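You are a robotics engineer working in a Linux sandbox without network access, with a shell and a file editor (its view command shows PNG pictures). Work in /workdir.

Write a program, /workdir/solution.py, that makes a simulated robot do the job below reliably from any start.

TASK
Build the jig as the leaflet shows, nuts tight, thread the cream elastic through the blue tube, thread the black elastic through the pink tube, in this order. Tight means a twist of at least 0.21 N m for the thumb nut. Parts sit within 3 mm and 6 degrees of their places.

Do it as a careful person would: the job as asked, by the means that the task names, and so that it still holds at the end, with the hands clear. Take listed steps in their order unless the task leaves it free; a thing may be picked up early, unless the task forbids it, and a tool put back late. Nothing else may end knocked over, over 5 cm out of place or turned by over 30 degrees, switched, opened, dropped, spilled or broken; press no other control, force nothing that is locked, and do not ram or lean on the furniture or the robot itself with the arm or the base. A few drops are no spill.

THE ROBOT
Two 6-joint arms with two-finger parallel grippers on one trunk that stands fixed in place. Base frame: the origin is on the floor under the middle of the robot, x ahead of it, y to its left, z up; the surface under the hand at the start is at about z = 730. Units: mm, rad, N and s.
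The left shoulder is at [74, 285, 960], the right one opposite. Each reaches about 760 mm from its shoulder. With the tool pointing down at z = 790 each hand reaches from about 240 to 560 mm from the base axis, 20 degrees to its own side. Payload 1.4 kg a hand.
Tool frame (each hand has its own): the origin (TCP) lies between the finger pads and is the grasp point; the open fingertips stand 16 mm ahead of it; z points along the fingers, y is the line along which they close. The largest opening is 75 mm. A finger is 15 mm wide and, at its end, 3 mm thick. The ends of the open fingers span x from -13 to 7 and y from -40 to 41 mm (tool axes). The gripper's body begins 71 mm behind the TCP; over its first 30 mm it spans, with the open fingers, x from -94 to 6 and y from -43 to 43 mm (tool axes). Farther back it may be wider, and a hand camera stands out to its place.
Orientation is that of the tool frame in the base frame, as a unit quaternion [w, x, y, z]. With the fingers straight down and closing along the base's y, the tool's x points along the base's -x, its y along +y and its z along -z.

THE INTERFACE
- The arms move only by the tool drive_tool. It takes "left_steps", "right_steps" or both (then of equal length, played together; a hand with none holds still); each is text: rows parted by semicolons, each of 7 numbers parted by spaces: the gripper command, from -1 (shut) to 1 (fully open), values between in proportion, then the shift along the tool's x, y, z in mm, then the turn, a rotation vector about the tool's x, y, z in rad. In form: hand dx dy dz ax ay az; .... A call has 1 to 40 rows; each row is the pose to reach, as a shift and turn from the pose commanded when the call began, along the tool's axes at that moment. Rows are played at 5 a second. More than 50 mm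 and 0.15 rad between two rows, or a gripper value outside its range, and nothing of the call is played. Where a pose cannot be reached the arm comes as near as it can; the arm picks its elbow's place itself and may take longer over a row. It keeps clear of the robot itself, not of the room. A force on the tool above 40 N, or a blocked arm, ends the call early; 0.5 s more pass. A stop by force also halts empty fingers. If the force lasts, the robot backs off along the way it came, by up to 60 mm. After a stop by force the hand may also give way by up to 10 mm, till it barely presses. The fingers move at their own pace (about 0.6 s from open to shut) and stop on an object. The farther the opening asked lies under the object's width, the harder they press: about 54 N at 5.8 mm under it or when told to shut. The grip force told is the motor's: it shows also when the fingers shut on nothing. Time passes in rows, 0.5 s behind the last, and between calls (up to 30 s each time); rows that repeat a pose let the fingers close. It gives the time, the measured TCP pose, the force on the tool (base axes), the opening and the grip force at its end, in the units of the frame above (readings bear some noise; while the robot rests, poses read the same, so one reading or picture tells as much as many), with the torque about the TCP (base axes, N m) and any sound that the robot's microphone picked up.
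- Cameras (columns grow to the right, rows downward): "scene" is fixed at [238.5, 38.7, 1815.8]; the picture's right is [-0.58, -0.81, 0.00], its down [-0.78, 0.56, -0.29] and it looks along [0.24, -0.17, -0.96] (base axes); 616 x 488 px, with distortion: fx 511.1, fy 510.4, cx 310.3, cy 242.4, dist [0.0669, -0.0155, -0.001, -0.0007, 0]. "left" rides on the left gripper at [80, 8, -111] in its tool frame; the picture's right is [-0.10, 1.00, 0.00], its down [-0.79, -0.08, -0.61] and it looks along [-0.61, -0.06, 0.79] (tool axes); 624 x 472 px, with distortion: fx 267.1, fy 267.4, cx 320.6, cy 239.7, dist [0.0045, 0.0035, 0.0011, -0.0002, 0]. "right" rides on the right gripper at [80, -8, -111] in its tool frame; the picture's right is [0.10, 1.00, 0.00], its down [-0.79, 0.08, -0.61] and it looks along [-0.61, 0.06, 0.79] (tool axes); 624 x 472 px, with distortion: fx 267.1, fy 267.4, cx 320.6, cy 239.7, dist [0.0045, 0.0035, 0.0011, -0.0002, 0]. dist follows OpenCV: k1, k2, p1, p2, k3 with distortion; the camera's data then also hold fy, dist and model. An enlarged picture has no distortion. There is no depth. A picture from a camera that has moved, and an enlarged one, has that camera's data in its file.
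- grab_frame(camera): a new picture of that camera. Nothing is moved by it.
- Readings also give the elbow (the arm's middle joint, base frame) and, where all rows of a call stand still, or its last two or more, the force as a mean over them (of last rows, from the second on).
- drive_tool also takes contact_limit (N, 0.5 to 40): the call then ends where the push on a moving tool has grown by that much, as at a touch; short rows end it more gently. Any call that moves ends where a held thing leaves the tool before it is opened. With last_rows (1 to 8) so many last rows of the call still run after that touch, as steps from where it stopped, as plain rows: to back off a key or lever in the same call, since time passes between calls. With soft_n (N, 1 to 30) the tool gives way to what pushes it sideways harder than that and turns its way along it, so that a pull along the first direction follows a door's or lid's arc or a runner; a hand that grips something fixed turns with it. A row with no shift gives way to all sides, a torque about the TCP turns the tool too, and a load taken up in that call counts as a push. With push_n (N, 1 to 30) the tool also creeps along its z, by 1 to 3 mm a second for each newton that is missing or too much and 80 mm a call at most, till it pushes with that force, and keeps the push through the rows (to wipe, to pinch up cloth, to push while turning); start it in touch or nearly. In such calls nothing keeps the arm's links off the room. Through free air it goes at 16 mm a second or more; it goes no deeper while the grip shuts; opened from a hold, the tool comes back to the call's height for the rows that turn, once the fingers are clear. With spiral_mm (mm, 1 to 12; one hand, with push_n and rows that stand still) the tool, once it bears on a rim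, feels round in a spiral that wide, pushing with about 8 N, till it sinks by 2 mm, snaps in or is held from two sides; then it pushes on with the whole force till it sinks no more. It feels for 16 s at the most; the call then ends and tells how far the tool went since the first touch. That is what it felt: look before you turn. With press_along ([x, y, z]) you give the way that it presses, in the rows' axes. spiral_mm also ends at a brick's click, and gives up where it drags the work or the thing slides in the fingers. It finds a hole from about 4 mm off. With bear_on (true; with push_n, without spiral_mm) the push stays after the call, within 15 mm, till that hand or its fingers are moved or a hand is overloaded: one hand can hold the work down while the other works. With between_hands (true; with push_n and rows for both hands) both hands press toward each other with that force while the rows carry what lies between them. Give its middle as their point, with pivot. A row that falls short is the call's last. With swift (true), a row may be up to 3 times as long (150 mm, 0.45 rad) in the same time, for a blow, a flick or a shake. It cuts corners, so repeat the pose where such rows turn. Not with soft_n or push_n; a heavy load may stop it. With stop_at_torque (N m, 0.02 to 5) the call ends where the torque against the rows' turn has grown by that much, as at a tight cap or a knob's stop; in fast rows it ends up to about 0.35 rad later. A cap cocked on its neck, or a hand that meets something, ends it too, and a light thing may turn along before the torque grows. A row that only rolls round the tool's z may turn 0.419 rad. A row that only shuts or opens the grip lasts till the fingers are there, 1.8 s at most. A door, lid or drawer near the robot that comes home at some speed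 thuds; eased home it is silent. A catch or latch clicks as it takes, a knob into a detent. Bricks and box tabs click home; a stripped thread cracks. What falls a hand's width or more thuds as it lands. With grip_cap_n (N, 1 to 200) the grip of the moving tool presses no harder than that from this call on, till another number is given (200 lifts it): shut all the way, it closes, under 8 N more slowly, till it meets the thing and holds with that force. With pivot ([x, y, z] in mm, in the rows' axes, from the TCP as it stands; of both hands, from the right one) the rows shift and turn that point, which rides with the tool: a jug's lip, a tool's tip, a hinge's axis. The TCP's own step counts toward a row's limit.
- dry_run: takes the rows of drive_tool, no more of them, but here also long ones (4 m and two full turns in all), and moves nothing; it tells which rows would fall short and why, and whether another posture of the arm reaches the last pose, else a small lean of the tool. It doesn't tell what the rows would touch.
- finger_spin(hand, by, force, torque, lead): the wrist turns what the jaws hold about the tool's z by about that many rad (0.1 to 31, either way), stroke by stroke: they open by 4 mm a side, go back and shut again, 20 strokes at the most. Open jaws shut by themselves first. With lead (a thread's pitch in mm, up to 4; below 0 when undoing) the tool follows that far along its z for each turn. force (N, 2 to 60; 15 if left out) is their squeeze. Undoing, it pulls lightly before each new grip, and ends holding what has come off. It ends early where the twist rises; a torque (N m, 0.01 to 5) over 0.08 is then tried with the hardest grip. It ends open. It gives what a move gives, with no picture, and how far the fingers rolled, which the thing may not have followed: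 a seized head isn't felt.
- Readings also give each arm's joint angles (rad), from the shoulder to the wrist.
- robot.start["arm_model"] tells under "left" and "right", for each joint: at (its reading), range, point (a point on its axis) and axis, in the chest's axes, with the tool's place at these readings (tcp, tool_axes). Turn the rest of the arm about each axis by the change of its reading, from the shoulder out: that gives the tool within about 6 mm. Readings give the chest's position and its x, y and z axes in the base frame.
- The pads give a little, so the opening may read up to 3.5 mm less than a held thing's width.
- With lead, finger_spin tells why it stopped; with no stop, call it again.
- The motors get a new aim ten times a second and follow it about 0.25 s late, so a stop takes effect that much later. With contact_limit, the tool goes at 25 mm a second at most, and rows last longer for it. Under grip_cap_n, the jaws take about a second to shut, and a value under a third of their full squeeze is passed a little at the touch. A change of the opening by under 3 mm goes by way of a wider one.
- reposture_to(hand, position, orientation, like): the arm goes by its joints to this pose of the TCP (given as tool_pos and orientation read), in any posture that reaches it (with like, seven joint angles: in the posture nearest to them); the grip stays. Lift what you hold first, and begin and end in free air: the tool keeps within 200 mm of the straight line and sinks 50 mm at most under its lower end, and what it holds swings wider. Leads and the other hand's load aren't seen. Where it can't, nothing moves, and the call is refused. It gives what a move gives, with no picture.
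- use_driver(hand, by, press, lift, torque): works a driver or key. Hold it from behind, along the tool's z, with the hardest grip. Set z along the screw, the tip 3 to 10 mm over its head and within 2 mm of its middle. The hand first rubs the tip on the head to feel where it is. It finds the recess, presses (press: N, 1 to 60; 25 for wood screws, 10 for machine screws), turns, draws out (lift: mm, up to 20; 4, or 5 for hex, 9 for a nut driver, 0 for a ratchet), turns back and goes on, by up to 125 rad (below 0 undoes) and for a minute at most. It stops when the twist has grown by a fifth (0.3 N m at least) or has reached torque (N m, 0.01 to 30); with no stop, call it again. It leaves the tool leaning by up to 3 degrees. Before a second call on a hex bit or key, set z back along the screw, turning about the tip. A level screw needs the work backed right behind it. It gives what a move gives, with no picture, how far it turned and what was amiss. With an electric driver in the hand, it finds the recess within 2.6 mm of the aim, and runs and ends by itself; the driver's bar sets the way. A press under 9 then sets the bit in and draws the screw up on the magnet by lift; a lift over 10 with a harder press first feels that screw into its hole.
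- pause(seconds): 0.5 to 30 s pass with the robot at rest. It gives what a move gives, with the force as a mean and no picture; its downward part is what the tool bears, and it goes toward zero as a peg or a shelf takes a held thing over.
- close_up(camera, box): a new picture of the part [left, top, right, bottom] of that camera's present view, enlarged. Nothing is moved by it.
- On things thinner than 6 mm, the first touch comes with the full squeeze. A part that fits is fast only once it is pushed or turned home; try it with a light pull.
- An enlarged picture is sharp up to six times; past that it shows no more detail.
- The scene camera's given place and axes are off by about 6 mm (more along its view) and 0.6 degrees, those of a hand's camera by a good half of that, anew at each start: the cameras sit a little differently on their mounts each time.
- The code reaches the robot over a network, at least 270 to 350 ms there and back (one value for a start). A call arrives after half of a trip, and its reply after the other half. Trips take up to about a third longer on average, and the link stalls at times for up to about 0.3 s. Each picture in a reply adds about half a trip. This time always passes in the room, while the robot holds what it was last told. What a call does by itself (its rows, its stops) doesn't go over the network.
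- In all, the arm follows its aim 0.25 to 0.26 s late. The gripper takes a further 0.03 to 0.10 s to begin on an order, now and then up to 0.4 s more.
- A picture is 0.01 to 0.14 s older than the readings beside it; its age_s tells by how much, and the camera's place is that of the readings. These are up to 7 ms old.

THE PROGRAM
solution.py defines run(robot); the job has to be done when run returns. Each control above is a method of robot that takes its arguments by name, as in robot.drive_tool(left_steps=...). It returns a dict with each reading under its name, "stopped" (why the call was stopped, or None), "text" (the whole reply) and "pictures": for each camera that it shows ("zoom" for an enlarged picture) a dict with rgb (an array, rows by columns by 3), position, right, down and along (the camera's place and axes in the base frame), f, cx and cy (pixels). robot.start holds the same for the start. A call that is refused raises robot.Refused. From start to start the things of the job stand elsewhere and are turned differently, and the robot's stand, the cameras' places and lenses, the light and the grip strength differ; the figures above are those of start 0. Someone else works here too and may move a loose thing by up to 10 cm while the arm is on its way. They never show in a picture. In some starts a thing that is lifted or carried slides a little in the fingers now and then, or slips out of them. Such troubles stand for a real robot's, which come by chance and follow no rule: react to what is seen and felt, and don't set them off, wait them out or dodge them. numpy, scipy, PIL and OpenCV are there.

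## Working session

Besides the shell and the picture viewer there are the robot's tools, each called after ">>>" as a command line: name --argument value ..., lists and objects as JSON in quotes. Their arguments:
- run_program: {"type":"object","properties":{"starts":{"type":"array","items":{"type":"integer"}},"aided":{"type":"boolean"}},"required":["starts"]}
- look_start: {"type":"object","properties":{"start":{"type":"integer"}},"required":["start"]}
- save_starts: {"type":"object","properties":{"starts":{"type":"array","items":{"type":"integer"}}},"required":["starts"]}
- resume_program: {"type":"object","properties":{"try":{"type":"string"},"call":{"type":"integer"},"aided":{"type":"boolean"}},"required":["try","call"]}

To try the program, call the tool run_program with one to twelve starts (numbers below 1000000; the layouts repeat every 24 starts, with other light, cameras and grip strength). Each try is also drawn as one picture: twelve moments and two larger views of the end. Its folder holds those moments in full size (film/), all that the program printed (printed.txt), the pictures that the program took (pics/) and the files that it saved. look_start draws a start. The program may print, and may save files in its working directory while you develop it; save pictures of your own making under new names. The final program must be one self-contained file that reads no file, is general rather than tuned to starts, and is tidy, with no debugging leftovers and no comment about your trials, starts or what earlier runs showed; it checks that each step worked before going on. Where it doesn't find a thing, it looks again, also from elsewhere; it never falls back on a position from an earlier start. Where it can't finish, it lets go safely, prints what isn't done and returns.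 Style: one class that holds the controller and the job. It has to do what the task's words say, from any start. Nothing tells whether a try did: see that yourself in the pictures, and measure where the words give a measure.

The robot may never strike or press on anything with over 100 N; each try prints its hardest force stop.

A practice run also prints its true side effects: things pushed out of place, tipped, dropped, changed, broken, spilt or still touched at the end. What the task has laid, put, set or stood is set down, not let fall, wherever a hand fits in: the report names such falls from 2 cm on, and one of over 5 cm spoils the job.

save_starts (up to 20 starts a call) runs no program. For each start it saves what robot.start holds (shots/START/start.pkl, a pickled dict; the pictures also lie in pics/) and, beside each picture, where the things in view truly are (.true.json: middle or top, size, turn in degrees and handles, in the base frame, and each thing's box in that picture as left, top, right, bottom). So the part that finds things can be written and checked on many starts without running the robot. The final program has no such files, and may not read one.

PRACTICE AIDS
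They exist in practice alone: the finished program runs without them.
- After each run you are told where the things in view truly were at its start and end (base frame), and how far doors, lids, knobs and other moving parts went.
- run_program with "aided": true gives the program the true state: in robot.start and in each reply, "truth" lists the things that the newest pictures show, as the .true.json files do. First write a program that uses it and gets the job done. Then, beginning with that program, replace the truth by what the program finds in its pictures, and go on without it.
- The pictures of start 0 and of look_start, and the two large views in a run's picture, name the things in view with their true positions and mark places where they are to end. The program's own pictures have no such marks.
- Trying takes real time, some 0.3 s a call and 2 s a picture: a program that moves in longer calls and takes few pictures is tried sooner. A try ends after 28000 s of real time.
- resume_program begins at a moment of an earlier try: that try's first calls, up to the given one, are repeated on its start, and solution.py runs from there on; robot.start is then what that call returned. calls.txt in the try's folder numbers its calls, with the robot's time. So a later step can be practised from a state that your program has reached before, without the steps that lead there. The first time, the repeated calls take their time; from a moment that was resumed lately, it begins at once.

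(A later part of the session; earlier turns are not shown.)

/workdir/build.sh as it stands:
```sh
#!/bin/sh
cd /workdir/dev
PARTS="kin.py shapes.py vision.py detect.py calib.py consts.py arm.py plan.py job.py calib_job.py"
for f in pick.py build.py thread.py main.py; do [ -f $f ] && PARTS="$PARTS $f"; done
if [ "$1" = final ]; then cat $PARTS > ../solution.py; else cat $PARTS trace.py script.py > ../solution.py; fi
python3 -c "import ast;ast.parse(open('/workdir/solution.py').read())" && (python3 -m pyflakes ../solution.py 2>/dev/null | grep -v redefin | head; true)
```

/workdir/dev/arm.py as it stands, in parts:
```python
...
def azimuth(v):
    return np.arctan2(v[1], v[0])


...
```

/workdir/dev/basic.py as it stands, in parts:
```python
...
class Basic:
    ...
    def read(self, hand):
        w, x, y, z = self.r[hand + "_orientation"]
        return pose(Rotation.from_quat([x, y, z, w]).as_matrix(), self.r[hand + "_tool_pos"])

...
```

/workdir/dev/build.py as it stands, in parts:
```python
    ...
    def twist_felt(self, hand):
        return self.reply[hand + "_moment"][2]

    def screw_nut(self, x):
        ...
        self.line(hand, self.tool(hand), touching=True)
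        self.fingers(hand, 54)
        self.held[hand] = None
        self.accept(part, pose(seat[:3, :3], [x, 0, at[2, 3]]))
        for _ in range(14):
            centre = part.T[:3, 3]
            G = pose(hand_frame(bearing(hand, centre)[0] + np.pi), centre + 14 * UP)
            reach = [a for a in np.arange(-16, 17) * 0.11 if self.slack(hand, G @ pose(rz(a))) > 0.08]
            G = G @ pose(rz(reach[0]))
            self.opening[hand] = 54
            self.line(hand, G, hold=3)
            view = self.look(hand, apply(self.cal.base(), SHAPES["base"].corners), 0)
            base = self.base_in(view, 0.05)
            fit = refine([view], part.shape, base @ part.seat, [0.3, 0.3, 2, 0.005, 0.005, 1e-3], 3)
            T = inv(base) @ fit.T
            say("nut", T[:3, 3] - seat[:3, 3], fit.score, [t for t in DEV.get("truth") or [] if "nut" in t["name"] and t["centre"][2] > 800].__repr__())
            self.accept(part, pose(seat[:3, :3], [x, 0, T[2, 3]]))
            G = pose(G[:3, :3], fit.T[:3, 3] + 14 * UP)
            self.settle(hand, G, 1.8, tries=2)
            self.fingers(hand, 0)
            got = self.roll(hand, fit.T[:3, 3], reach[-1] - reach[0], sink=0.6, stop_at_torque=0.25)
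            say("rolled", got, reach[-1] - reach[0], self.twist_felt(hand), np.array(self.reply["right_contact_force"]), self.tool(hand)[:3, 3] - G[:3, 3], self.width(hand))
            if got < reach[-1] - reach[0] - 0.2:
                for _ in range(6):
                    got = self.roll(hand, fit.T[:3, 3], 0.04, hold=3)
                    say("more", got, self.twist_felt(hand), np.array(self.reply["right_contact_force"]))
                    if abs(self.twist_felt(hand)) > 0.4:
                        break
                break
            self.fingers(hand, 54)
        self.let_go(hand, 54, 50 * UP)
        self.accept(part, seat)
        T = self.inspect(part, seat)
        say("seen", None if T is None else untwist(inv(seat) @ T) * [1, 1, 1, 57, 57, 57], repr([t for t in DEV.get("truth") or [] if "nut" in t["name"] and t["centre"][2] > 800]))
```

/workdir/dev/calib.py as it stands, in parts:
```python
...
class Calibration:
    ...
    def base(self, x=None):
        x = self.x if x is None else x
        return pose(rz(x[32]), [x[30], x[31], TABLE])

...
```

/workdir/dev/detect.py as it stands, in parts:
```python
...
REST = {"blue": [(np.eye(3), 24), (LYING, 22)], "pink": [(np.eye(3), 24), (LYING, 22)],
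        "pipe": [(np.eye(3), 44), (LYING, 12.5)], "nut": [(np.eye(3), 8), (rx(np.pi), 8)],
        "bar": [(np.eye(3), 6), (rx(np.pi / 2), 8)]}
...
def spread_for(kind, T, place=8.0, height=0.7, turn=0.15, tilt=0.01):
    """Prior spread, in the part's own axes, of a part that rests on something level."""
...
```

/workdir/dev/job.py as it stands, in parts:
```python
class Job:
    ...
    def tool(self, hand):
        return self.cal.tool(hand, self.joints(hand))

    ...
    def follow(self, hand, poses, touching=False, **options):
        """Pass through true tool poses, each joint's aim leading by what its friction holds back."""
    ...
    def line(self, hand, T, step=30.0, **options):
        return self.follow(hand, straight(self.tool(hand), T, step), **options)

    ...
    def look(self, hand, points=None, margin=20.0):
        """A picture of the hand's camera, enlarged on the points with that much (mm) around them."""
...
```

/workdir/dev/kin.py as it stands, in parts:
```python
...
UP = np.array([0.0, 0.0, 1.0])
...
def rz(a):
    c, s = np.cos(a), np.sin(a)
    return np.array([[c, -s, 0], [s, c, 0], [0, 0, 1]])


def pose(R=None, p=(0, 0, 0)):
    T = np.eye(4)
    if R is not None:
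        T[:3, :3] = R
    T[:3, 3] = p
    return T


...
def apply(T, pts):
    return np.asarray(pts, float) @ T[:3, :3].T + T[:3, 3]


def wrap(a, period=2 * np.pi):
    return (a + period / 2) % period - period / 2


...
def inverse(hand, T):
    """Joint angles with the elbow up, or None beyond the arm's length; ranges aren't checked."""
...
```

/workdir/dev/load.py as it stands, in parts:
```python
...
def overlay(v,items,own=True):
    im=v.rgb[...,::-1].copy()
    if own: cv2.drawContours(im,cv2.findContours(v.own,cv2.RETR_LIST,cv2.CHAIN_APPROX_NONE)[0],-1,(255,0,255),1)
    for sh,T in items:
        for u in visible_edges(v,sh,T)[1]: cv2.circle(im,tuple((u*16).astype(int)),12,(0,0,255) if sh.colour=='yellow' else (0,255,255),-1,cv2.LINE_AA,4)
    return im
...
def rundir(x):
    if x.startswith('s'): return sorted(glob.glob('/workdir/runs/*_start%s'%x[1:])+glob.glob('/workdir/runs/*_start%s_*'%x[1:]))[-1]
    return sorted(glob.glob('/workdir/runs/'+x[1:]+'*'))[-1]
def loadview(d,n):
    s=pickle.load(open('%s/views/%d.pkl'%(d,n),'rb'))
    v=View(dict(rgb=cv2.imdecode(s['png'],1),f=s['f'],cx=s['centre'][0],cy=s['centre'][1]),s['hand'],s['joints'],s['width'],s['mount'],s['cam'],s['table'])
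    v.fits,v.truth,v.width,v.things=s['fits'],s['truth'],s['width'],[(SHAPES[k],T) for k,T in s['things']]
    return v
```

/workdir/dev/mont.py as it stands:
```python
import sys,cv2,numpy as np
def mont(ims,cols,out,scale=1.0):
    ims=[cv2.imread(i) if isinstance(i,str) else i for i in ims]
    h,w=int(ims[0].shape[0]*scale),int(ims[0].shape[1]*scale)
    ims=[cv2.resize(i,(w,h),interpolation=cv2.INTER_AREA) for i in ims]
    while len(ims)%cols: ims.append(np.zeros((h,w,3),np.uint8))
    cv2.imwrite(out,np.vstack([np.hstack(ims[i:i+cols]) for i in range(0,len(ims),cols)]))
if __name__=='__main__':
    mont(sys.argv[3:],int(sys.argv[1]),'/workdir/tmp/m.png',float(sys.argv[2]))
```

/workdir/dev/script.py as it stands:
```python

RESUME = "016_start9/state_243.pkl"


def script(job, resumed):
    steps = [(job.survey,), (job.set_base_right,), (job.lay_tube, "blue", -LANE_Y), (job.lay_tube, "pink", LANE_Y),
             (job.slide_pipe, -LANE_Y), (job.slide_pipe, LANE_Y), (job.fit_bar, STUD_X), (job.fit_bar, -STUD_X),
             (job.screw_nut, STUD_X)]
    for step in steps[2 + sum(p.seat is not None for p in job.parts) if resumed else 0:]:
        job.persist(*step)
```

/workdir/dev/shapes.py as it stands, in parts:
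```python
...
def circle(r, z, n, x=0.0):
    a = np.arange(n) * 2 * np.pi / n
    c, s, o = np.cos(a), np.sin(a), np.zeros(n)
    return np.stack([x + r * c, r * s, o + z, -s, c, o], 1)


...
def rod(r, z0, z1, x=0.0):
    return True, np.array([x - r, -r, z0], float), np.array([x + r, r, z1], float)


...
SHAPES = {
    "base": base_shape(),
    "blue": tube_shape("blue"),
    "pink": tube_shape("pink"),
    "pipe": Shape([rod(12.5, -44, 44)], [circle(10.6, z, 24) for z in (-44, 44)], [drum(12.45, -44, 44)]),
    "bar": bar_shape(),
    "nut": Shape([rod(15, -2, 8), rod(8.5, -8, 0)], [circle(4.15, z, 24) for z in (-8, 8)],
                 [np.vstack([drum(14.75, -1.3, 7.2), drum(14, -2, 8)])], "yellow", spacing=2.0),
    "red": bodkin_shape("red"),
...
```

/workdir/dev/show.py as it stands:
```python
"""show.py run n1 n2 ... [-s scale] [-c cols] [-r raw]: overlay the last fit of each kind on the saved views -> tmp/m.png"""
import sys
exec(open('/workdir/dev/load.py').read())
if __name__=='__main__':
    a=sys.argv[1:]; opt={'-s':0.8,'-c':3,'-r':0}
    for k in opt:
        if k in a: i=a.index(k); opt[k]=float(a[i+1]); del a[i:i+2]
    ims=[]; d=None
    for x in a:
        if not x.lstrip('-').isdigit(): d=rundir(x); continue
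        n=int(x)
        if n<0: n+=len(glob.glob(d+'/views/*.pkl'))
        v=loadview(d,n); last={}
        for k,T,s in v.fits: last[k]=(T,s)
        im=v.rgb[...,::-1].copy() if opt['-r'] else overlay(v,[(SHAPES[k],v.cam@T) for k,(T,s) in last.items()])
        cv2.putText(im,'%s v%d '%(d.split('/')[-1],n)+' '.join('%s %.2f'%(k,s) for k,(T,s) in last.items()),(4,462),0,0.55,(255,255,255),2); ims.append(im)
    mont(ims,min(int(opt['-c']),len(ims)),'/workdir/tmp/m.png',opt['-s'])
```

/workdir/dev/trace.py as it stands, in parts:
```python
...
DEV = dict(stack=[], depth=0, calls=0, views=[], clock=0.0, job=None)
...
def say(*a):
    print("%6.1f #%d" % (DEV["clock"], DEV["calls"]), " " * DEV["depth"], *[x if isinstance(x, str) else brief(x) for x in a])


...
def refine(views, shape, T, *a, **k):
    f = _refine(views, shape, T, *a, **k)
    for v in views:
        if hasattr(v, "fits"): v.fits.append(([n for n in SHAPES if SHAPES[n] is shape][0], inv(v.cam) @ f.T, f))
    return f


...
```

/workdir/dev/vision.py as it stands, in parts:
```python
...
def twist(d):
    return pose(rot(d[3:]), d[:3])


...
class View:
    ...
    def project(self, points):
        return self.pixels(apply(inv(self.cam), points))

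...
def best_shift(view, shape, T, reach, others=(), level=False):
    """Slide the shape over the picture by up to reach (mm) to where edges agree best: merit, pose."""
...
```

>>> resume_program --try "016_start9" --call 243 --aided true

```text
start 9: the program ran to its end; ended at 647 s after 65 calls; force stops 0; side effects: none; picture: runs/017_start9/film.png
truly, at the start (base frame, mm): jig base middle [541.0, -177.0, 782.0], turned 92.0 degrees; bunched blue tube middle [586.0, -386.0, 754.0], turned 31.0 degrees; guide pipe middle [621.0, -288.0, 774.0], turned 103.0 degrees; clamp bar middle [389.0, -423.0, 736.0], turned -167.0 degrees; bunched pink tube middle [365.0, -208.0, 754.0], turned -152.0 degrees; guide pipe middle [436.0, -277.0, 774.0], turned -64.0 degrees; clamp bar middle [619.0, -501.0, 736.0], turned 108.0 degrees; thumb nut middle [534.0, -304.0, 738.0], turned -19.0 degrees; thumb nut middle [390.0, -144.0, 738.0], turned 98.0 degrees; cream elastic middle [432.0, 257.0, 732.0]; blue tube top [586.0, -386.0, 754.0], turned 31.0 degrees; black elastic middle [533.0, 224.0, 732.0]; pink tube top [365.0, -208.0, 754.0], turned -152.0 degrees; bodkin middle [434.0, 119.0, 743.0], turned -80.0 degrees; bodkin middle [565.0, 88.0, 732.0], turned -68.0 degrees
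truly, at the end (base frame, mm): jig base middle [433.0, -139.0, 782.0], turned 95.0 degrees; bunched blue tube middle [478.0, -133.0, 788.0], turned -175.0 degrees; guide pipe middle [388.0, -141.0, 788.0], turned 5.0 degrees; clamp bar middle [430.0, -104.0, 806.0], turned -86.0 degrees; bunched pink tube middle [388.0, -141.0, 788.0], turned 5.0 degrees; guide pipe middle [478.0, -133.0, 788.0], turned 5.0 degrees; clamp bar middle [437.0, -173.0, 806.0], turned 95.0 degrees; thumb nut middle [534.0, -304.0, 738.0], turned -19.0 degrees; thumb nut middle [407.0, -318.0, 738.0], turned -57.0 degrees; cream elastic middle [432.0, 257.0, 732.0]; blue tube top [478.0, -133.0, 788.0], turned -175.0 degrees; black elastic middle [533.0, 224.0, 732.0]; bodkin middle [434.0, 119.0, 743.0], turned -80.0 degrees; leaflet middle [787.0, -108.0, 863.0], turned -100.0 degrees; bodkin middle [565.0, 88.0, 732.0], turned -68.0 degrees
```

```bash
cd /workdir; grep -E "miss|dipped|down|stuck|seated|seen \[|rolled|nut \[|more|on stud|TEXT|!!|CHECK|Error" runs/017_start9/log.txt | cut -c1-330; python3 dev/show.py s9 4 5 6 7 8 9 -c 3 -s 0.7
```

```text
 522.9 #7       TEXT drive_tool stopped in row 8 (right hand): the held thing left the tool; the commanded pose is now the measured one
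 522.9 #7    !! travel the thumb nut slipped out of the fingers
 522.9 #7   !! hover the thumb nut slipped out of the fingers
 522.9 #7  !! screw_nut the thumb nut slipped out of the fingers
 539.9 #17    !! travel no clear way for the right arm
 539.9 #17   !! hover no clear way for the right arm
 539.9 #17  !! screw_nut no clear way for the right arm
 545.6 #18   put_down right
 562.8 #27    !! travel no clear way for the right arm
 562.8 #27   !! hover no clear way for the right arm
 562.8 #27  !! screw_nut no clear way for the right arm
 568.3 #28   put_down right
 585.3 #38    !! travel no clear way for the right arm
 585.3 #38   !! hover no clear way for the right arm
 585.3 #38  !! screw_nut no clear way for the right arm
 591.3 #39   put_down right
 609.4 #49    !! travel no clear way for the right arm
 609.4 #49   !! hover no clear way for the right arm
 609.4 #49  !! screw_nut no clear way for the right arm
 616.3 #50   put_down right
 633.8 #60    !! travel no clear way for the right arm
 633.8 #60   !! hover no clear way for the right arm
 633.8 #60  !! screw_nut no clear way for the right arm
 640.0 #61   put_down rightTraceback (most recent call last):
  File "/workdir/dev/show.py", line 13, in <module>
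    v=loadview(d,n); last={}
  File "<string>", line 29, in loadview
FileNotFoundError: [Errno 2] No such file or directory: '/workdir/runs/017_start9/views/8.pkl'
```

View /workdir/tmp/m.png

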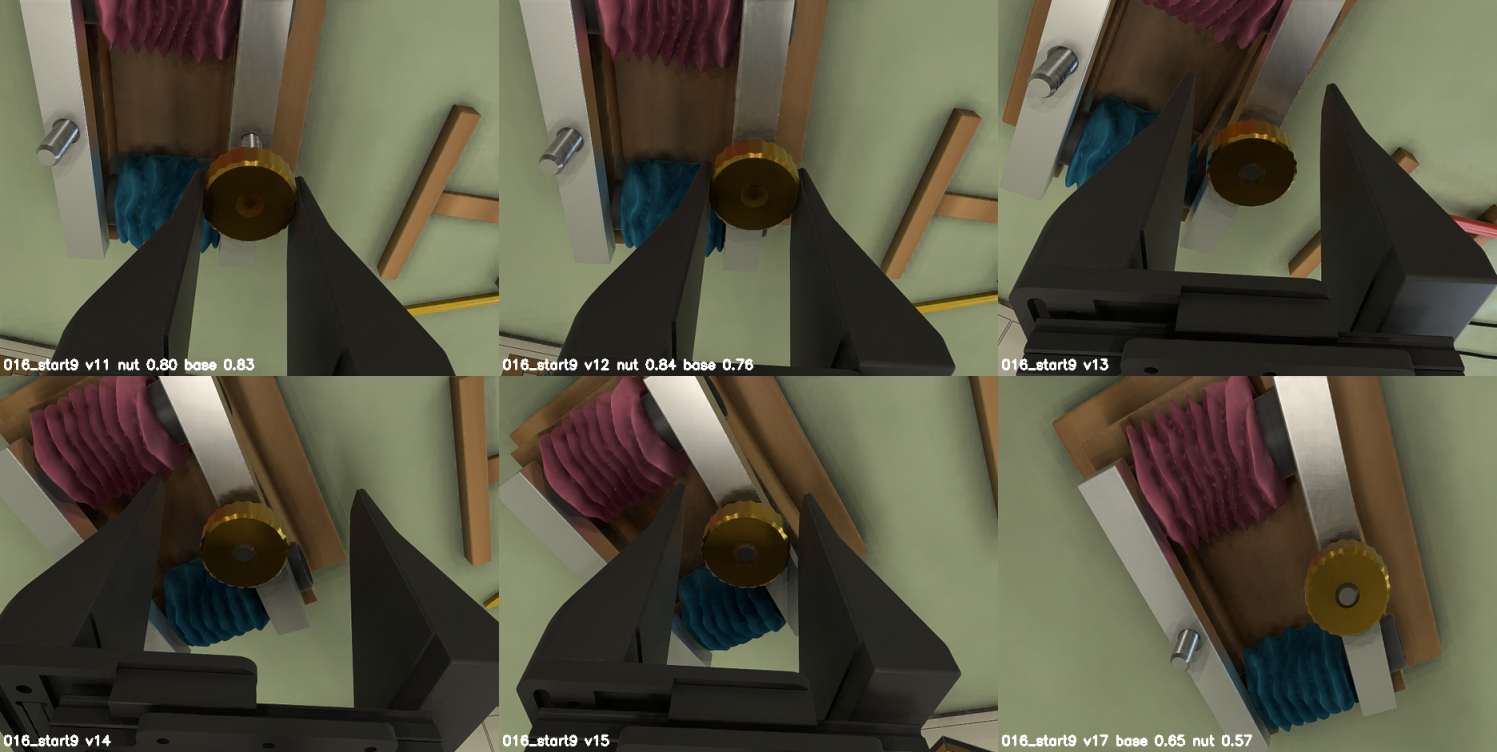

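```bash
cd /workdir; sed -n '1,62p' runs/017_start9/log.txt | cut -c1-200; python3 dev/show.py s9 0 1 2 -c 3 -s 0.7
```

```text
   0.0 #0  screw_nut 34.50
   0.0 #0   take nut
   0.0 #0    pick right nut@464,-364 True
 511.1 #1     travel right [463.8 -363.9 803.5|z 0.00 0.00 -1.00] off [-3.  -4.8  0.8] 0.8deg F [0.5 0.7 0.9] w 54.10 -> None cpu 0.1
 511.1 #1     sight right nut@464,-364 False
 511.1 #2      look right v0 zoom 3.9 cpu 0.0
 511.1 #2     sight -> True
 511.1 #2     close_on right nut@462,-364 [462.4 -364.4 748.9|z 0.00 0.00 -1.00]
 515.8 #4      settle right [462.4 -364.4 748.9|z 0.00 0.00 -1.00] off [-0.1  0.1 -0.7] 0.4deg F [-1.   0.1  2. ] w 54.10 -> 0.70
 517.9 #5      fingers right 0 -> 28.70
 519.6 #6      line right [462.4 -364.4 778.9|z 0.00 0.00 -1.00] off [-1.1 -0.8 -2.5] 0.3deg F [-0.1  0.4 -1.1] w 28.70 -> True
 519.6 #6     close_on -> True
 519.6 #6    pick -> True
 519.6 #6   take -> nut@462,-364
 519.6 #6   hover right [34.5 0.0 117.0|z 0.00 0.00 1.00] 1
 522.9 #7       TEXT drive_tool stopped in row 8 (right hand): the held thing left the tool; the commanded pose is now the measured one
 522.9 #7    !! travel the thumb nut slipped out of the fingers
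 522.9 #7   !! hover the thumb nut slipped out of the fingers
 522.9 #7  !! screw_nut the thumb nut slipped out of the fingers
the thumb nut slipped out of the fingers
 522.9 #7  free_hands
 522.9 #7  screw_nut 34.50
 522.9 #7   take nut
 522.9 #7    pick right nut@467,-333 True
 525.0 #8     travel right [467.2 -333.4 815.0|z 0.00 0.00 -1.00] off [ 0.6 -0.2 -2.4] 1.3deg F [-0.7 -0.5  0.8] w 53.70 -> None cpu 0.0
 525.0 #8     sight right nut@467,-333 False
 525.0 #9      look right v1 zoom 3.8 cpu 0.0
 525.0 #9     sight -> False
 525.0 #9     search right nut@467,-333
 525.0 #9      viewpoint right [ 467.2 -333.4  740. ] 300
 528.0 #10       travel right [454.7 -329.8 923.3|z 0.17 -0.01 -0.98] off [-0.1 -0.9 -0.6] 1.0deg F [ 2.5 -0.4  0.9] w 53.70 -> None cpu 0.1
 528.0 #11      look right v2 zoom 1.0 cpu 0.0
 532.0 #12     travel right [470.5 -314.4 803.5|z 0.00 0.00 -1.00] off [ 0.3 -0.4 -0.3] 0.3deg F [-3.2 -0.4  0.4] w 53.70 -> None cpu 0.1
 532.0 #12     sight right nut@470,-314 False
 532.0 #13      look right v3 zoom 3.9 cpu 0.0
 532.0 #13     sight -> True
 532.0 #13     close_on right nut@471,-310 [470.6 -310.3 749.0|z -0.00 -0.00 -1.00]
 536.7 #15      settle right [470.6 -310.3 749.0|z -0.00 -0.00 -1.00] off [0.5 0.6 0.4] 0.4deg F [-0.8  0.2  0.7] w 53.70 -> 0.88
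 538.2 #16      fingers right 0 -> 28.10
 539.9 #17      line right [470.6 -310.3 779.0|z -0.00 -0.00 -1.00] off [ 0.2 -1.3 -1.8] 0.3deg F [-0.6  0.1 -1.2] w 28.10 -> True
 539.9 #17     close_on -> True
 539.9 #17    pick -> True
 539.9 #17   take -> nut@471,-310
 539.9 #17   hover right [34.5 0.0 117.0|z 0.00 0.00 1.00] 1
 539.9 #17    !! travel no clear way for the right arm
 539.9 #17   !! hover no clear way for the right arm
 539.9 #17  !! screw_nut no clear way for the right arm
no clear way for the right arm
 539.9 #17  free_hands
 545.6 #18   line right [470.8 -311.6 817.2|z -0.00 -0.00 -1.00] off [ 0.1 -0.4  0.8] 0.1deg F [ 0.2 -0.6 -1. ] w 28.10 -> True
 545.6 #18   put_down right
 545.6 #18    free_spot right nut@471,-310 [470.6 -310.3 738.4|z -0.00 -0.00 -1.00]
 545.6 #18    free_spot -> [405.0 -320.0 738.4|z -0.00 -0.00 -1.00]
 548.0 #19    travel right [405.7 -320.0 779.4|z 0.01 -0.00 -1.00] off [-3.1  1.3 -3.9] 0.8deg F [ 2.1 -0.8 -1.1] w 28.10 -> None cpu 0.1
 550.3 #20    let_go right 52.10 [ 0.  0. 60.]
 552.6 #21     fingers right 52.10 -> 52.10
 554.1 #22     line right [405.7 -319.2 809.1|z 0.01 0.00 -1.00] off [ 6.6 -0.2  5.3] 1.8deg F [-0.4  0.7 -0.7] w 52.10 -> True
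 554.1 #22  screw_nut 34.50
 554.1 #22   take nut
 554.1 #22    pick right nut@405,-319 True
 555.9 #23     travel right [405.1 -319.1 803.5|z 0.00 0.00 -1.00] off [-5.7 -0.1 -2.1] 1.4deg F [ 0.5 -0.5  0.6] w 54.00 -> None cpu 0.0
 555.9 #23     sight right nut@405,-319 False
```

View /workdir/tmp/m.png

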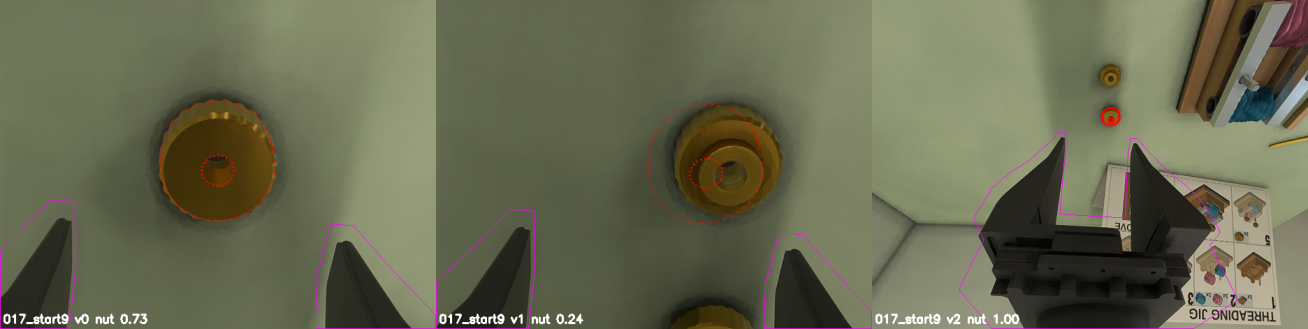

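```bash
cd /workdir
python3 - <<'E'
p='/workdir/dev/shapes.py'; s=open(p).read()
s=s.replace('''[circle(4.15, z, 24) for z in (-8, 8)],
                 [np.vstack''','''
                 [circle(r, z, 24) for r, z in ((4.15, 8), (4.15, -8), (8.3, -7.9), (8.5, -2.1))],
                 [np.vstack''').replace("rod(8.5, -8, 0)], \n","rod(8.5, -8, 0)],\n")
open(p,'w').write(s)
E
cat > tmp/a.py <<'E'
exec(open('/workdir/dev/load.py').read())
ims=[]
for r,n in [('r017',0),('r017',1),('r017',3),('r017',4),('r017',5),('r016',8),('r012_start9',12)]:
    v=loadview(rundir(r),n)
    T0=v.cam@[T for k,T,s in v.fits if k=='nut'][-1]
    out=[]
    for R,h in REST['nut']:
        T=pose(R,[*T0[:2,3],738]); T=best_shift(v,SHAPES['nut'],T,16,level=True)[1]
        f=refine([v],SHAPES['nut'],T,spread_for('nut',T,6,1),4); f=refine([v],SHAPES['nut'],f.T,spread_for('nut',T,6,1),2)
        out+=['%.2f'%f.score,f.count,f.T[:3,3]]
        if (r,n) in (('r017',0),('r017',3)):
            u=v.project(f.T[:3,3]).astype(int); ims.append(cv2.resize(overlay(v,[(SHAPES['nut'],f.T)],False)[u[1]-110:u[1]+110,u[0]-110:u[0]+110],None,fx=1.7,fy=1.7,interpolation=cv2.INTER_CUBIC))
    print(r,n,*out)
mont(ims,4,'/workdir/tmp/m.png',1)
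E
python3 tmp/a.py; ./build.sh
```

```text
r017 0 0.70 79 [ 462.32 -364.35  738.32] 0.35 116 [ 464.95 -363.85  738.69]
r017 1 0.77 79 [ 468.29 -312.2   737.55] 0.76 117 [ 470.36 -311.39  738.24]
r017 3 0.80 79 [ 469.04 -311.76  737.53] 0.80 116 [ 470.64 -310.26  738.34]
r017 4 0.75 79 [ 401.95 -317.3   737.59] 0.75 117 [ 404.2  -316.88  738.14]
r017 5 0.72 79 [ 403.17 -317.02  737.7 ] 0.71 117 [ 405.33 -316.58  738.4 ]
r016 8 0.05 79 [ 416.05 -107.5   737.99] 0.05 116 [ 417.14 -105.1   737.98]
r012_start9 12 0.79 78 [ 392.42 -142.94  738.3 ] 0.28 113 [ 392.35 -142.53  738.16]
```

View /workdir/tmp/m.png

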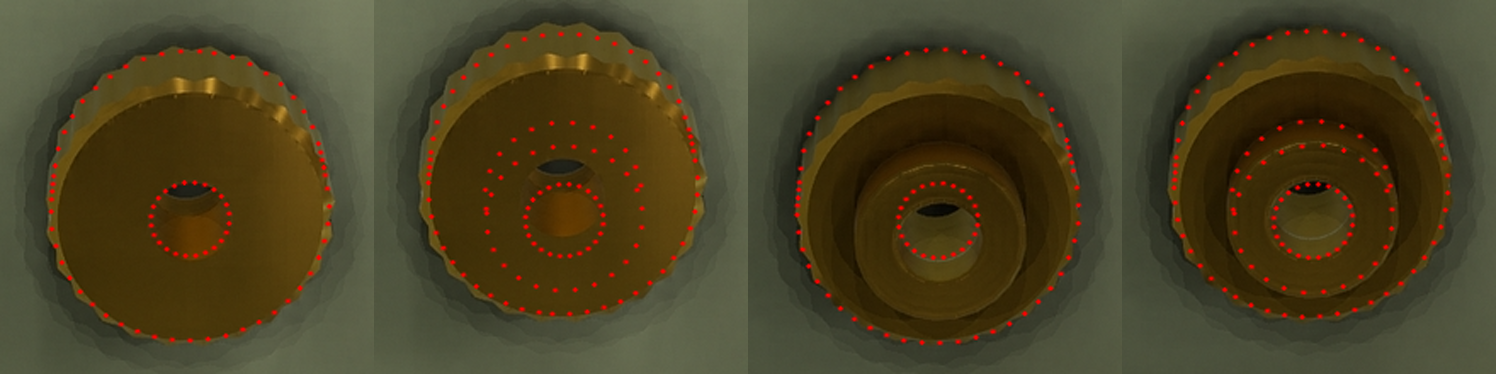

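>>> resume_program --try "016_start9" --call 243 --aided true

```text
start 9: the program ran to its end; ended at 593 s after 48 calls; force stops 0; side effects: none; picture: runs/018_start9/film.png
truly, at the start (base frame, mm): jig base middle [541.0, -177.0, 782.0], turned 92.0 degrees; bunched blue tube middle [586.0, -386.0, 754.0], turned 31.0 degrees; guide pipe middle [621.0, -288.0, 774.0], turned 103.0 degrees; clamp bar middle [389.0, -423.0, 736.0], turned -167.0 degrees; bunched pink tube middle [365.0, -208.0, 754.0], turned -152.0 degrees; guide pipe middle [436.0, -277.0, 774.0], turned -64.0 degrees; clamp bar middle [619.0, -501.0, 736.0], turned 108.0 degrees; thumb nut middle [534.0, -304.0, 738.0], turned -19.0 degrees; thumb nut middle [390.0, -144.0, 738.0], turned 98.0 degrees; cream elastic middle [432.0, 257.0, 732.0]; blue tube top [586.0, -386.0, 754.0], turned 31.0 degrees; black elastic middle [533.0, 224.0, 732.0]; pink tube top [365.0, -208.0, 754.0], turned -152.0 degrees; bodkin middle [434.0, 119.0, 743.0], turned -80.0 degrees; bodkin middle [565.0, 88.0, 732.0], turned -68.0 degrees
truly, at the end (base frame, mm): jig base middle [433.0, -139.0, 782.0], turned 95.0 degrees; bunched blue tube middle [478.0, -133.0, 788.0], turned -175.0 degrees; guide pipe middle [388.0, -141.0, 788.0], turned 5.0 degrees; clamp bar middle [430.0, -104.0, 806.0], turned -86.0 degrees; bunched pink tube middle [388.0, -141.0, 788.0], turned 5.0 degrees; guide pipe middle [478.0, -133.0, 788.0], turned 5.0 degrees; clamp bar middle [437.0, -173.0, 806.0], turned 95.0 degrees; thumb nut middle [534.0, -304.0, 738.0], turned -19.0 degrees; thumb nut middle [430.0, -104.0, 827.0], turned -171.0 degrees; cream elastic middle [432.0, 257.0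, 732.0]; blue tube top [478.0, -133.0, 788.0], turned -175.0 degrees; black elastic middle [533.0, 224.0, 732.0]; pink tube top [388.0, -141.0, 788.0], turned 5.0 degrees; bodkin middle [434.0, 119.0, 743.0], turned -80.0 degrees; bodkin middle [565.0, 88.0, 732.0], turned -68.0 degrees; leaflet middle [787.0, -108.0, 863.0], turned -100.0 degrees
```

```bash
cd /workdir; grep -E "miss|dipped|down|stuck|seated|seen \[|rolled|nut \[|more|on stud|TEXT|!!|CHECK|Error" runs/018_start9/log.txt | cut -c1-330
```

```text
 530.0 #12    miss [-3.3 -0.9  5.2] [-0.7  0.4  9.5] [ 0.1 -0.3 -0.1]
 532.3 #14    miss [0.3 0.7 7.2] [-0.7  0.5  9.5] [ 0.6 -1.5 -0.4]
 536.3 #17    miss [0.5 1.7 2.5] [-0.7  0.7  9.5] [ 1.4 -1.  -0.6]
 540.2 #20    miss [ 0.5 -0.   3.6] [-0.7  0.7  9.5] [ 0.9 -0.1 -0.8]
 542.9 #21    dipped [ 0.4  0.3 -3.7] [ 0.1  1.7 -0.2]
 544.8 #22    dipped [ 0.3  0.8 -7.9] [ 0.7  2.1 -0.2]
 547.0 #23   down [2.2 0.4 6.5] [3.1 2.  8.4]
 547.0 #24   on stud [0.5 0.8 6.3]
 556.2 #28   nut [ 0.  -0.   6.6] 0.68 [{'name': 'thumb nut', 'centre': [430.0, -104.0, 827.0], 'size': [30.0, 30.0, 16.0], 'yaw': 31.0, 'tilt': 0, 'foot_top_z': [819.0, 835.0]}]
 570.3 #31   rolled 3.52 3.52 0.07 [ 1.6  1.5 -0.1] [-0.6 -0.2 -2.3] 28.80
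 573.7 #33      TEXT drive_tool right hand out of reach, approached as far as the arm can: row 5 (row 5: joint 6 at its end (1 is at the shoulder); short by 2.0 mm and 0.157 rad)
 573.7 #34   nut [ 0.  -0.   6.1] 0.66 [{'name': 'thumb nut', 'centre': [430.0, -104.0, 827.0], 'size': [30.0, 30.0, 16.0], 'yaw': -171.0, 'tilt': 0, 'foot_top_z': [819.0, 835.0]}]
 576.1 #35      TEXT drive_tool right hand out of reach, approached as far as the arm can: row 1 (row 1: joint 6 at its end (1 is at the shoulder); short by 1.0 mm and 0.122 rad)
 577.3 #36      TEXT drive_tool right hand out of reach, approached as far as the arm can: row 1 (row 1: joint 6 at its end (1 is at the shoulder); short by 1.0 mm and 0.122 rad)
 580.4 #38     TEXT drive_tool right hand out of reach, approached as far as the arm can: row 1 (row 1: joint 6 at its end (1 is at the shoulder); short by 8.0 mm and 0.122 rad)
 580.4 #38   rolled 0.00 3.52 0.03 [ 2.   1.1 -1. ] [-0.  -3.2 -0.9] 27.90
 581.5 #39     TEXT drive_tool right hand out of reach, approached as far as the arm can: row 1 (row 1: joint 6 at its end (1 is at the shoulder); short by 7.0 mm and 0.052 rad)
 581.5 #39   more -0.00 0.07 [1.7 1.4 0. ]
 582.6 #40     TEXT drive_tool right hand out of reach, approached as far as the arm can: row 1 (row 1: joint 6 at its end (1 is at the shoulder); short by 7.0 mm and 0.052 rad)
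 582.6 #40   more -0.00 0.01 [2.4 0.9 0. ]
 583.8 #41     TEXT drive_tool right hand out of reach, approached as far as the arm can: row 1 (row 1: joint 6 at its end (1 is at the shoulder); short by 7.0 mm and 0.052 rad)
 583.8 #41   more 0.00 0.03 [3.5 1.6 0.7]
 584.9 #42     TEXT drive_tool right hand out of reach, approached as far as the arm can: row 1 (row 1: joint 6 at its end (1 is at the shoulder); short by 7.0 mm and 0.052 rad)
 584.9 #42   more -0.00 0.05 [4.1 1.6 0.6]
 586.0 #43     TEXT drive_tool right hand out of reach, approached as far as the arm can: row 1 (row 1: joint 6 at its end (1 is at the shoulder); short by 7.0 mm and 0.052 rad)
 586.0 #43   more 0.00 0.01 [ 1.4  2.  -0.1]
 587.1 #44     TEXT drive_tool right hand out of reach, approached as far as the arm can: row 1 (row 1: joint 6 at its end (1 is at the shoulder); short by 6.0 mm and 0.052 rad)
 587.1 #44   more -0.00 0.05 [ 3.4  2.4 -1.2]
 592.3 #48   seen [ 0.3 -1.3  2.   0.1 -0.1  0. ] [{'name': 'thumb nut', 'centre': [430.0, -104.0, 827.0], 'size': [30.0, 30.0, 16.0], 'yaw': -171.0, 'tilt': 0, 'foot_top_z': [819.0, 835.0]}]
 592.3 #48  CHECKPOINT screw_nut 291
```

```bash
cd /workdir; python3 - <<'E'
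p='/workdir/dev/build.py'; s=open(p).read()
s=s.replace('''            G = G @ pose(rz(reach[0]))
            self.opening[hand] = 54
            self.line(hand, G, hold=3)
''','''            now = wrap(azimuth(G[:3, 0]) - azimuth(self.tool(hand)[:3, 0]))
            self.follow(hand, [G @ pose(rz(a)) for a in np.linspace(now, reach[0], int(abs(now - reach[0]) / 0.13) + 2)[1:]], hold=3)
            G = G @ pose(rz(reach[0]))
''').replace('''[t for t in DEV.get("truth") or [] if "nut" in t["name"] and t["centre"][2] > 800].__repr__()''','''repr([(t["centre"][2], t["yaw"]) for t in DEV.get("truth") or [] if "nut" in t["name"] and t["centre"][2] > 800])''')
s=s.replace('''                    say("more", got, self.twist_felt(hand), np.array(self.reply["right_contact_force"]))''','''                    self.look(hand, apply(self.cal.base(), SHAPES["base"].corners), 0)
                    say("more", got, self.twist_felt(hand), np.array(self.reply["right_contact_force"]), repr([(t["centre"], t["yaw"]) for t in DEV.get("truth") or [] if "nut" in t["name"] and t["centre"][2] > 800 or "base" in t["name"]]))''')
open(p,'w').write(s)
E
./build.sh
```

```text
(no output)
```

>>> resume_program --try "016_start9" --call 243 --aided true

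```text
start 9: the program ran to its end; ended at 867 s after 129 calls; force stops 0; side effects: none; picture: runs/019_start9/film.png
truly, at the start (base frame, mm): jig base middle [541.0, -177.0, 782.0], turned 92.0 degrees; bunched blue tube middle [586.0, -386.0, 754.0], turned 31.0 degrees; guide pipe middle [621.0, -288.0, 774.0], turned 103.0 degrees; clamp bar middle [389.0, -423.0, 736.0], turned -167.0 degrees; bunched pink tube middle [365.0, -208.0, 754.0], turned -152.0 degrees; guide pipe middle [436.0, -277.0, 774.0], turned -64.0 degrees; clamp bar middle [619.0, -501.0, 736.0], turned 108.0 degrees; thumb nut middle [534.0, -304.0, 738.0], turned -19.0 degrees; thumb nut middle [390.0, -144.0, 738.0], turned 98.0 degrees; cream elastic middle [432.0, 257.0, 732.0]; blue tube top [586.0, -386.0, 754.0], turned 31.0 degrees; black elastic middle [533.0, 224.0, 732.0]; pink tube top [365.0, -208.0, 754.0], turned -152.0 degrees; bodkin middle [434.0, 119.0, 743.0], turned -80.0 degrees; bodkin middle [565.0, 88.0, 732.0], turned -68.0 degrees
truly, at the end (base frame, mm): jig base middle [433.0, -139.0, 782.0], turned 95.0 degrees; bunched blue tube middle [478.0, -133.0, 788.0], turned -175.0 degrees; guide pipe middle [388.0, -141.0, 788.0], turned 5.0 degrees; clamp bar middle [430.0, -105.0, 806.0], turned -86.0 degrees; bunched pink tube middle [388.0, -141.0, 788.0], turned 5.0 degrees; guide pipe middle [478.0, -133.0, 788.0], turned 5.0 degrees; clamp bar middle [437.0, -173.0, 806.0], turned 95.0 degrees; thumb nut middle [534.0, -304.0, 738.0], turned -19.0 degrees; thumb nut middle [481.0, -10.0, 738.0], turned -138.0 degrees; cream elastic middle [432.0, 257.0, 732.0]; blue tube top [478.0, -133.0, 788.0], turned -175.0 degrees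; black elastic middle [533.0, 224.0, 732.0]; pink tube top [388.0, -141.0, 788.0], turned 5.0 degrees; bodkin middle [434.0, 119.0, 743.0], turned -80.0 degrees; bodkin middle [565.0, 88.0, 732.0], turned -68.0 degrees; leaflet middle [787.0, -108.0, 863.0], turned -100.0 degrees
```

```bash
cd /workdir; grep -E "down|stuck|seated|seen \[|rolled|nut \[|more|on stud|TEXT|!!|CHECK|Error" runs/019_start9/log.txt | cut -c1-230
```

```text
 522.5 #7       TEXT drive_tool stopped in row 8 (right hand): the held thing left the tool; the commanded pose is now the measured one
 522.5 #7    !! travel the thumb nut slipped out of the fingers
 522.5 #7   !! hover the thumb nut slipped out of the fingers
 522.5 #7  !! screw_nut the thumb nut slipped out of the fingers
 580.0 #44   down [ 2.1 -1.4 21.9] [ 1.9  0.5 13.8]
 580.0 #45   on stud [ 1.1 -2.2 22.2]
 589.9 #49   nut [-0. -0. 21.] 0.02 []
 601.0 #52   rolled 3.51 3.52 0.02 [ 2.5  1.  -0.3] [-1.1  1.6 -3.5] 0.00
 610.3 #55   nut [-0.   0.  21.5] 0.05 []
 620.1 #57   rolled 3.51 3.52 0.02 [ 2.9  0.7 -0.4] [-1.   1.5 -2.1] 0.20
 629.1 #60   nut [-0.  -0.  21.1] 0.04 []
 640.5 #63   rolled 3.51 3.52 0.04 [2.8 1.7 0.2] [-0.8  2.2 -2.8] 0.00
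 649.6 #66   nut [ 0.   0.  21.5] 0.03 []
 659.4 #68   rolled 3.51 3.52 0.06 [3.1 0.5 0.1] [-0.5  0.9  0.8] 0.00
 669.1 #71   nut [-0.  -0.  20.8] 0.03 []
 679.1 #73   rolled 3.51 3.52 0.05 [ 2.7  0.7 -0.8] [-0.5  2.6  0. ] 0.10
 688.4 #76   nut [-0.   0.  20.8] 0.05 []
 699.5 #79   rolled 3.51 3.52 0.01 [ 3.   0.6 -0.4] [-1.4 -0.  -1.2] 0.10
 708.8 #82   nut [ 0. -0. 21.] 0.05 []
 720.0 #85   rolled 3.51 3.52 0.01 [ 2.5  1.  -0.9] [-1.3  0.4  0.4] 0.10
 729.3 #88   nut [-0. -0. 20.] 0.02 []
 739.1 #90   rolled 3.51 3.52 0.05 [ 2.8  1.1 -0.3] [ 0.   1.6 -0.7] 0.10
 748.3 #93   nut [ 0. -0. 20.] 0.03 []
 758.1 #95   rolled 3.52 3.52 0.01 [ 3.3  1.6 -0.6] [-1.4  2.9 -0.1] 0.10
 767.5 #98   nut [-0.  -0.  19.5] 0.04 []
 779.0 #101   rolled 3.51 3.52 0.00 [ 3.1  0.3 -1.7] [-2.1  0.3  0.1] 0.10
 788.2 #104   nut [-0.   0.  19.4] 0.05 []
 799.6 #107   rolled 3.51 3.52 0.02 [ 3.2  2.  -0.8] [0.6 1.8 0.2] 0.10
 808.9 #110   nut [ 0.   0.  19.8] 0.02 []
 820.1 #113   rolled 3.51 3.52 -0.01 [ 2.3  1.4 -0.7] [-0.5  2.7 -2.7] 0.00
 829.4 #116   nut [-0.   0.  19.2] 0.06 []
 840.7 #119   rolled 3.51 3.52 0.02 [ 3.   1.1 -0.6] [ 0.2  0.2 -0.8] 0.00
 849.8 #122   nut [-0.  -0.  17.4] 0.03 []
 859.9 #124   rolled 3.52 3.52 0.04 [ 2.2  1.2 -0.4] [-1.   2.7 -0.4] 0.00
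 866.1 #129  CHECKPOINT screw_nut 372
```

```bash
cd /workdir; cat > dev/calls.py <<'E'
"""calls.py run first last: the recorded calls (close_ups left out)"""
import sys
exec(open('/workdir/dev/load.py').read())
def calls(d):
    f=open(d+'/calls.pkl','rb'); out=[]
    while True:
        try: out.append(pickle.load(f))
        except EOFError: return out
if __name__=='__main__':
    for i,(n,kw,r,st) in list(enumerate(calls(rundir(sys.argv[1]))))[int(sys.argv[2]):int(sys.argv[3])]:
        h='left' if 'left_steps' in kw else 'right'
        rows=kw.get(h+'_steps','').split(';')
        print(i,st,r['clock'],len(rows),'rows ->',r[h+'_tool_pos'],r[h+'_contact_force'],r[h+'_width'],r[h+'_grasp_force'],r['stopped'])
        if len(sys.argv)>4: print('   ',[[round(float(x)) for x in row.split()[1:4]] for row in rows])
E
for r in r017 r018 r019; do python3 dev/calls.py $r 4 6 1; done; grep -E "miss|dipped" runs/019_start9/log.txt | cut -c1-120;  python3 dev/show.py s9 1 2 3 4 6 7 -c 3 -s 0.7
```

```text
4 ['line'] 519.6 4 rows -> [460.9, -365.0, 776.6] [-0.1, 0.4, -1.1] 28.7 52.6 None
    [[-10, -5, -36], [-10, -5, -51], [-10, -5, -51], [-10, -5, -51]]
5 ['travel'] 522.9 18 rows -> [466.6, -333.3, 901.3] [-0.4, -1.6, -0.6] 0.0 37.5 stopped in row 8 (right hand): the held thing left the tool; the commanded pose is now the measured one
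    [[1, 0, -24], [1, 1, -50], [1, 2, -75], [1, 3, -100], [2, 4, -126], [-2, 40, -110], [-5, 72, -109], [-6, 104, -108], [-4, 137, -107], [1, 170, -107], [8, 203, -106], [17, 235, -105], [29, 266, -105], [31, 265, -78], [32, 264, -58], [32, 264, -58], [32, 264, -58], [32, 264, -58]]
4 ['fingers'] 518.9 2 rows -> [459.1, -363.5, 748.3] [-1.5, -0.1, 2.6] 28.9 52.6 None
    [[0, 0, 0], [0, 0, 0]]
5 ['line'] 520.6 4 rows -> [460.7, -364.8, 775.4] [0.4, 0.4, -2.3] 28.9 52.7 None
    [[-14, -4, -35], [-14, -4, -50], [-14, -4, -50], [-14, -4, -50]]
4 ['line'] 519.1 4 rows -> [461.9, -365.3, 776.2] [0.2, 0.3, -1.8] 28.8 53.4 None
    [[-10, -6, -36], [-9, -6, -51], [-9, -6, -51], [-9, -6, -51]]
5 ['travel'] 522.5 18 rows -> [465.6, -352.7, 899.7] [-0.1, -1.7, -0.6] 0.0 39.5 stopped in row 8 (right hand): the held thing left the tool; the commanded pose is now the measured one
    [[0, 0, -24], [0, 1, -50], [1, 2, -75], [1, 3, -101], [1, 4, -126], [-3, 41, -111], [-7, 74, -110], [-8, 106, -109], [-6, 139, -108], [-2, 172, -107], [4, 204, -106], [13, 236, -106], [24, 268, -105], [26, 267, -79], [27, 266, -59], [27, 266, -59], [27, 266, -59], [27, 266, -59]]
 548.7 #22    miss [-1.9  1.1  2.7] [ 1.1  0.6 10.9] [ 0.5  0.3 -0.5]
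 552.5 #25    miss [-1.   1.3  5.4] [ 1.1  0.7 10.9] [ 0.7 -0.8 -0.1]
 556.3 #28    miss [ 1.  -1.7  4.3] [ 1.1  0.7 10.9] [ 0.3 -1.  -1. ]
 560.1 #31    miss [ 0.9 -1.5  5.6] [ 1.1  0.7 10.9] [ 0.1 -0.9  0.1]
 563.8 #34    miss [-0.6 -0.8  4.4] [ 1.2  0.6 10.9] [ 0.4 -0.8  0.1]
 567.7 #37    miss [ 0.  -0.8  4.3] [ 1.1  0.6 10.9] [ 0.7 -0.9 -0.1]
 571.7 #40    miss [0.7 0.1 5.5] [ 1.1  0.6 10.9] [ 0.5 -1.   0. ]
 576.0 #42    dipped [ 0.3 -2.   1.5] [-0.9  3.4  2.6]
 577.9 #43    dipped [ 0. -2.  1.] [-1.6  2.7  5.8]
```

View /workdir/tmp/m.png

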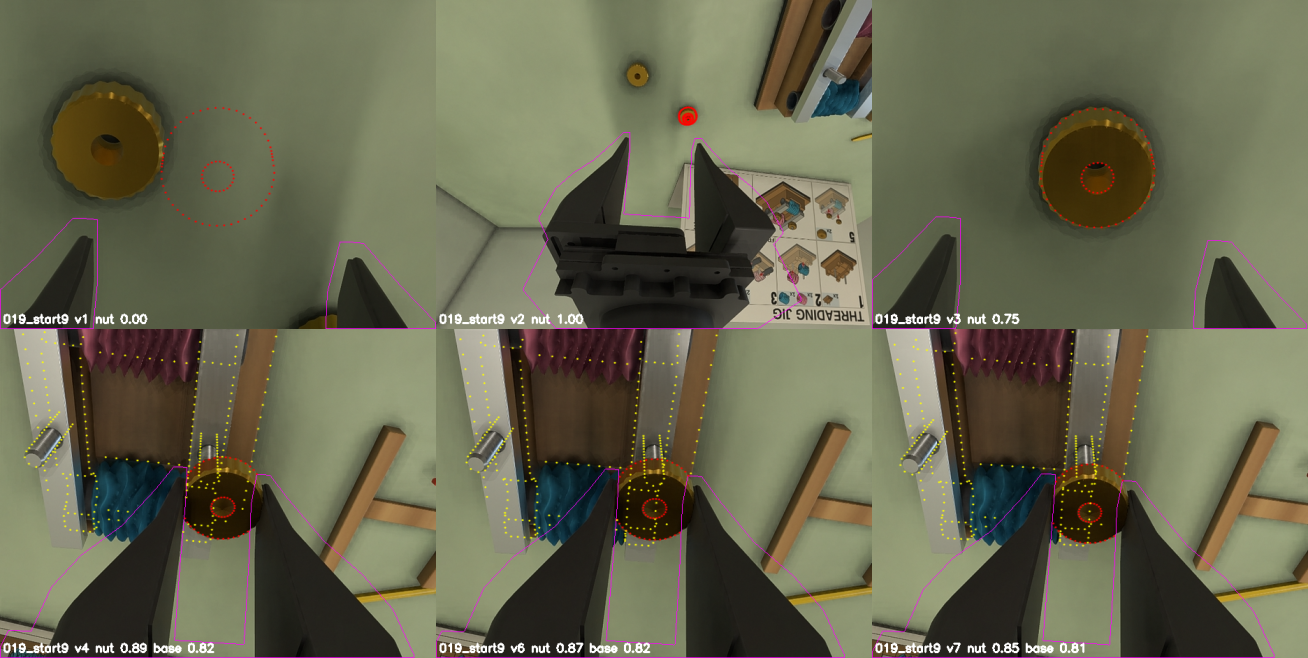

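```bash
cd /workdir; cat > tmp/a.py <<'E'
__name__='x'
exec(open('/workdir/dev/calls.py').read())
np.set_printoptions(precision=0,suppress=True,linewidth=170,floatmode='fixed',sign=' ')
cs=calls(rundir('r019'))
for i in range(1,36):
    n,kw,r,st=cs[i]; p=cs[i-1][2]
    if st[0] not in ('settle','dip','line','travel'): continue
    T0=rd(p,'right'); q0=inverse('right',T0); q1=inverse('right',rd(r,'right'))
    row=np.array(kw['right_steps'].split(';')[-1].split(),float)[1:]
    qc=inverse('right',T0@twist(row))
    f=lambda v:' '.join('%4.0f'%x if abs(x)>0.4 else '   .' for x in v*1e3)
    if st[0] in('settle','dip'): print('%2d %-6s'%(i,st[0]),f(qc-q0),' |',f(q1-q0),' ',r['right_contact_force'])
    else: print(i,st[0],' '*28,'dir',np.sign(q1-q0))
E
python3 tmp/a.py
```

```text
 2 settle    .    .    6  -11    .   14  |    1    5   -2   -5    .    7   [-0.4, -0.1, 1.1]
4 line                              dir [-1. -1. -1.  1. -1. -1.]
5 travel                              dir [ 1. -1. -1.  1. -1.  1.]
6 travel                              dir [ 1.  1.  1. -1.  1. -1.]
7 travel                              dir [-1. -1.  1.  1.  1.  1.]
8 travel                              dir [-1.  1. -1. -1. -1. -1.]
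10 settle    .    .   11  -10    .    .  |    .   -0    9  -11   -1    .   [0.2, 0.6, -0.2]
12 line                              dir [-1. -1. -1.  1.  1. -1.]
13 travel                              dir [ 1. -1. -1.  1. -1.  1.]
14 line                              dir [-1.  1. -1. -1.  1.  1.]
15 settle    .    8    .   29  -28    .  |    .   11    1   13   -8    4   [-2.1, -0.8, -0.4]
16 settle    .    .   -8    .  -10  -24  |    .    1   -6    2   -9  -10   [-1.6, -0.8, -0.7]
17 settle    .    .   -4    .    .   22  |    1    1   -2    3   -1    7   [-3.1, -1.8, -0.5]
18 settle    .    .    .  -24    .    6  |   -1    2   -6   -7    .    5   [-3.2, -2.1, -0.8]
19 settle    .    .    .   26    .    7  |    .    .    .    3   -3    8   [-1.2, -1.5, -0.4]
20 settle    .    .    .    7    .  -29  |    1    2   -3   17    0   -8   [-3.1, -0.5, -0.9]
21 settle    .    .    .  -26    .   -8  |    .   -1    1  -20   -1  -12   [-0.6, -0.2, 0.6]
22 settle    .    .    .   25    .   -5  |   -0    2   -3   12    2    1   [-1.1, -1.0, -0.8]
23 settle    .    .    .  -22    .   20  |    1   -2    4   -6   -0   -1   [-3.0, -1.3, -0.9]
24 settle    .    .    .    .   -5  -22  |   -1    1   -2    1   -4    1   [-1.4, -0.7, -1.1]
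25 settle    .    .    .   22   -0   22  |    1    1   -2    4    1    1   [-1.1, -0.5, -0.2]
26 settle    .    .    .    3    .    4  |    1    1    .   11   -1    .   [-3.8, -1.0, -0.4]
27 settle    .    .    .  -28    .  -20  |    .   -1    2  -16   -1   -2   [-1.7, -1.9, -0.9]
28 settle    .    .    .    .   18    .  |   -1    .   -1    .    3   -1   [-2.5, -0.4, -0.4]
29 dip       .   30    2   -1    .    .  |    .    9    2   -6    0   -2   [-3.3, -1.2, 2.6]
30 dip       .   21    1   -1    .    .  |   -1   10  -15   13   -1   -1   [-2.6, -1.8, 5.8]
32 line                              dir [-1. -1. -1.  1. -1. -1.]
35 settle    .    .    .  -16  -18   -5  |    1   -0    3  -19   -3   -6   [1.8, 1.6, 0.1]
```

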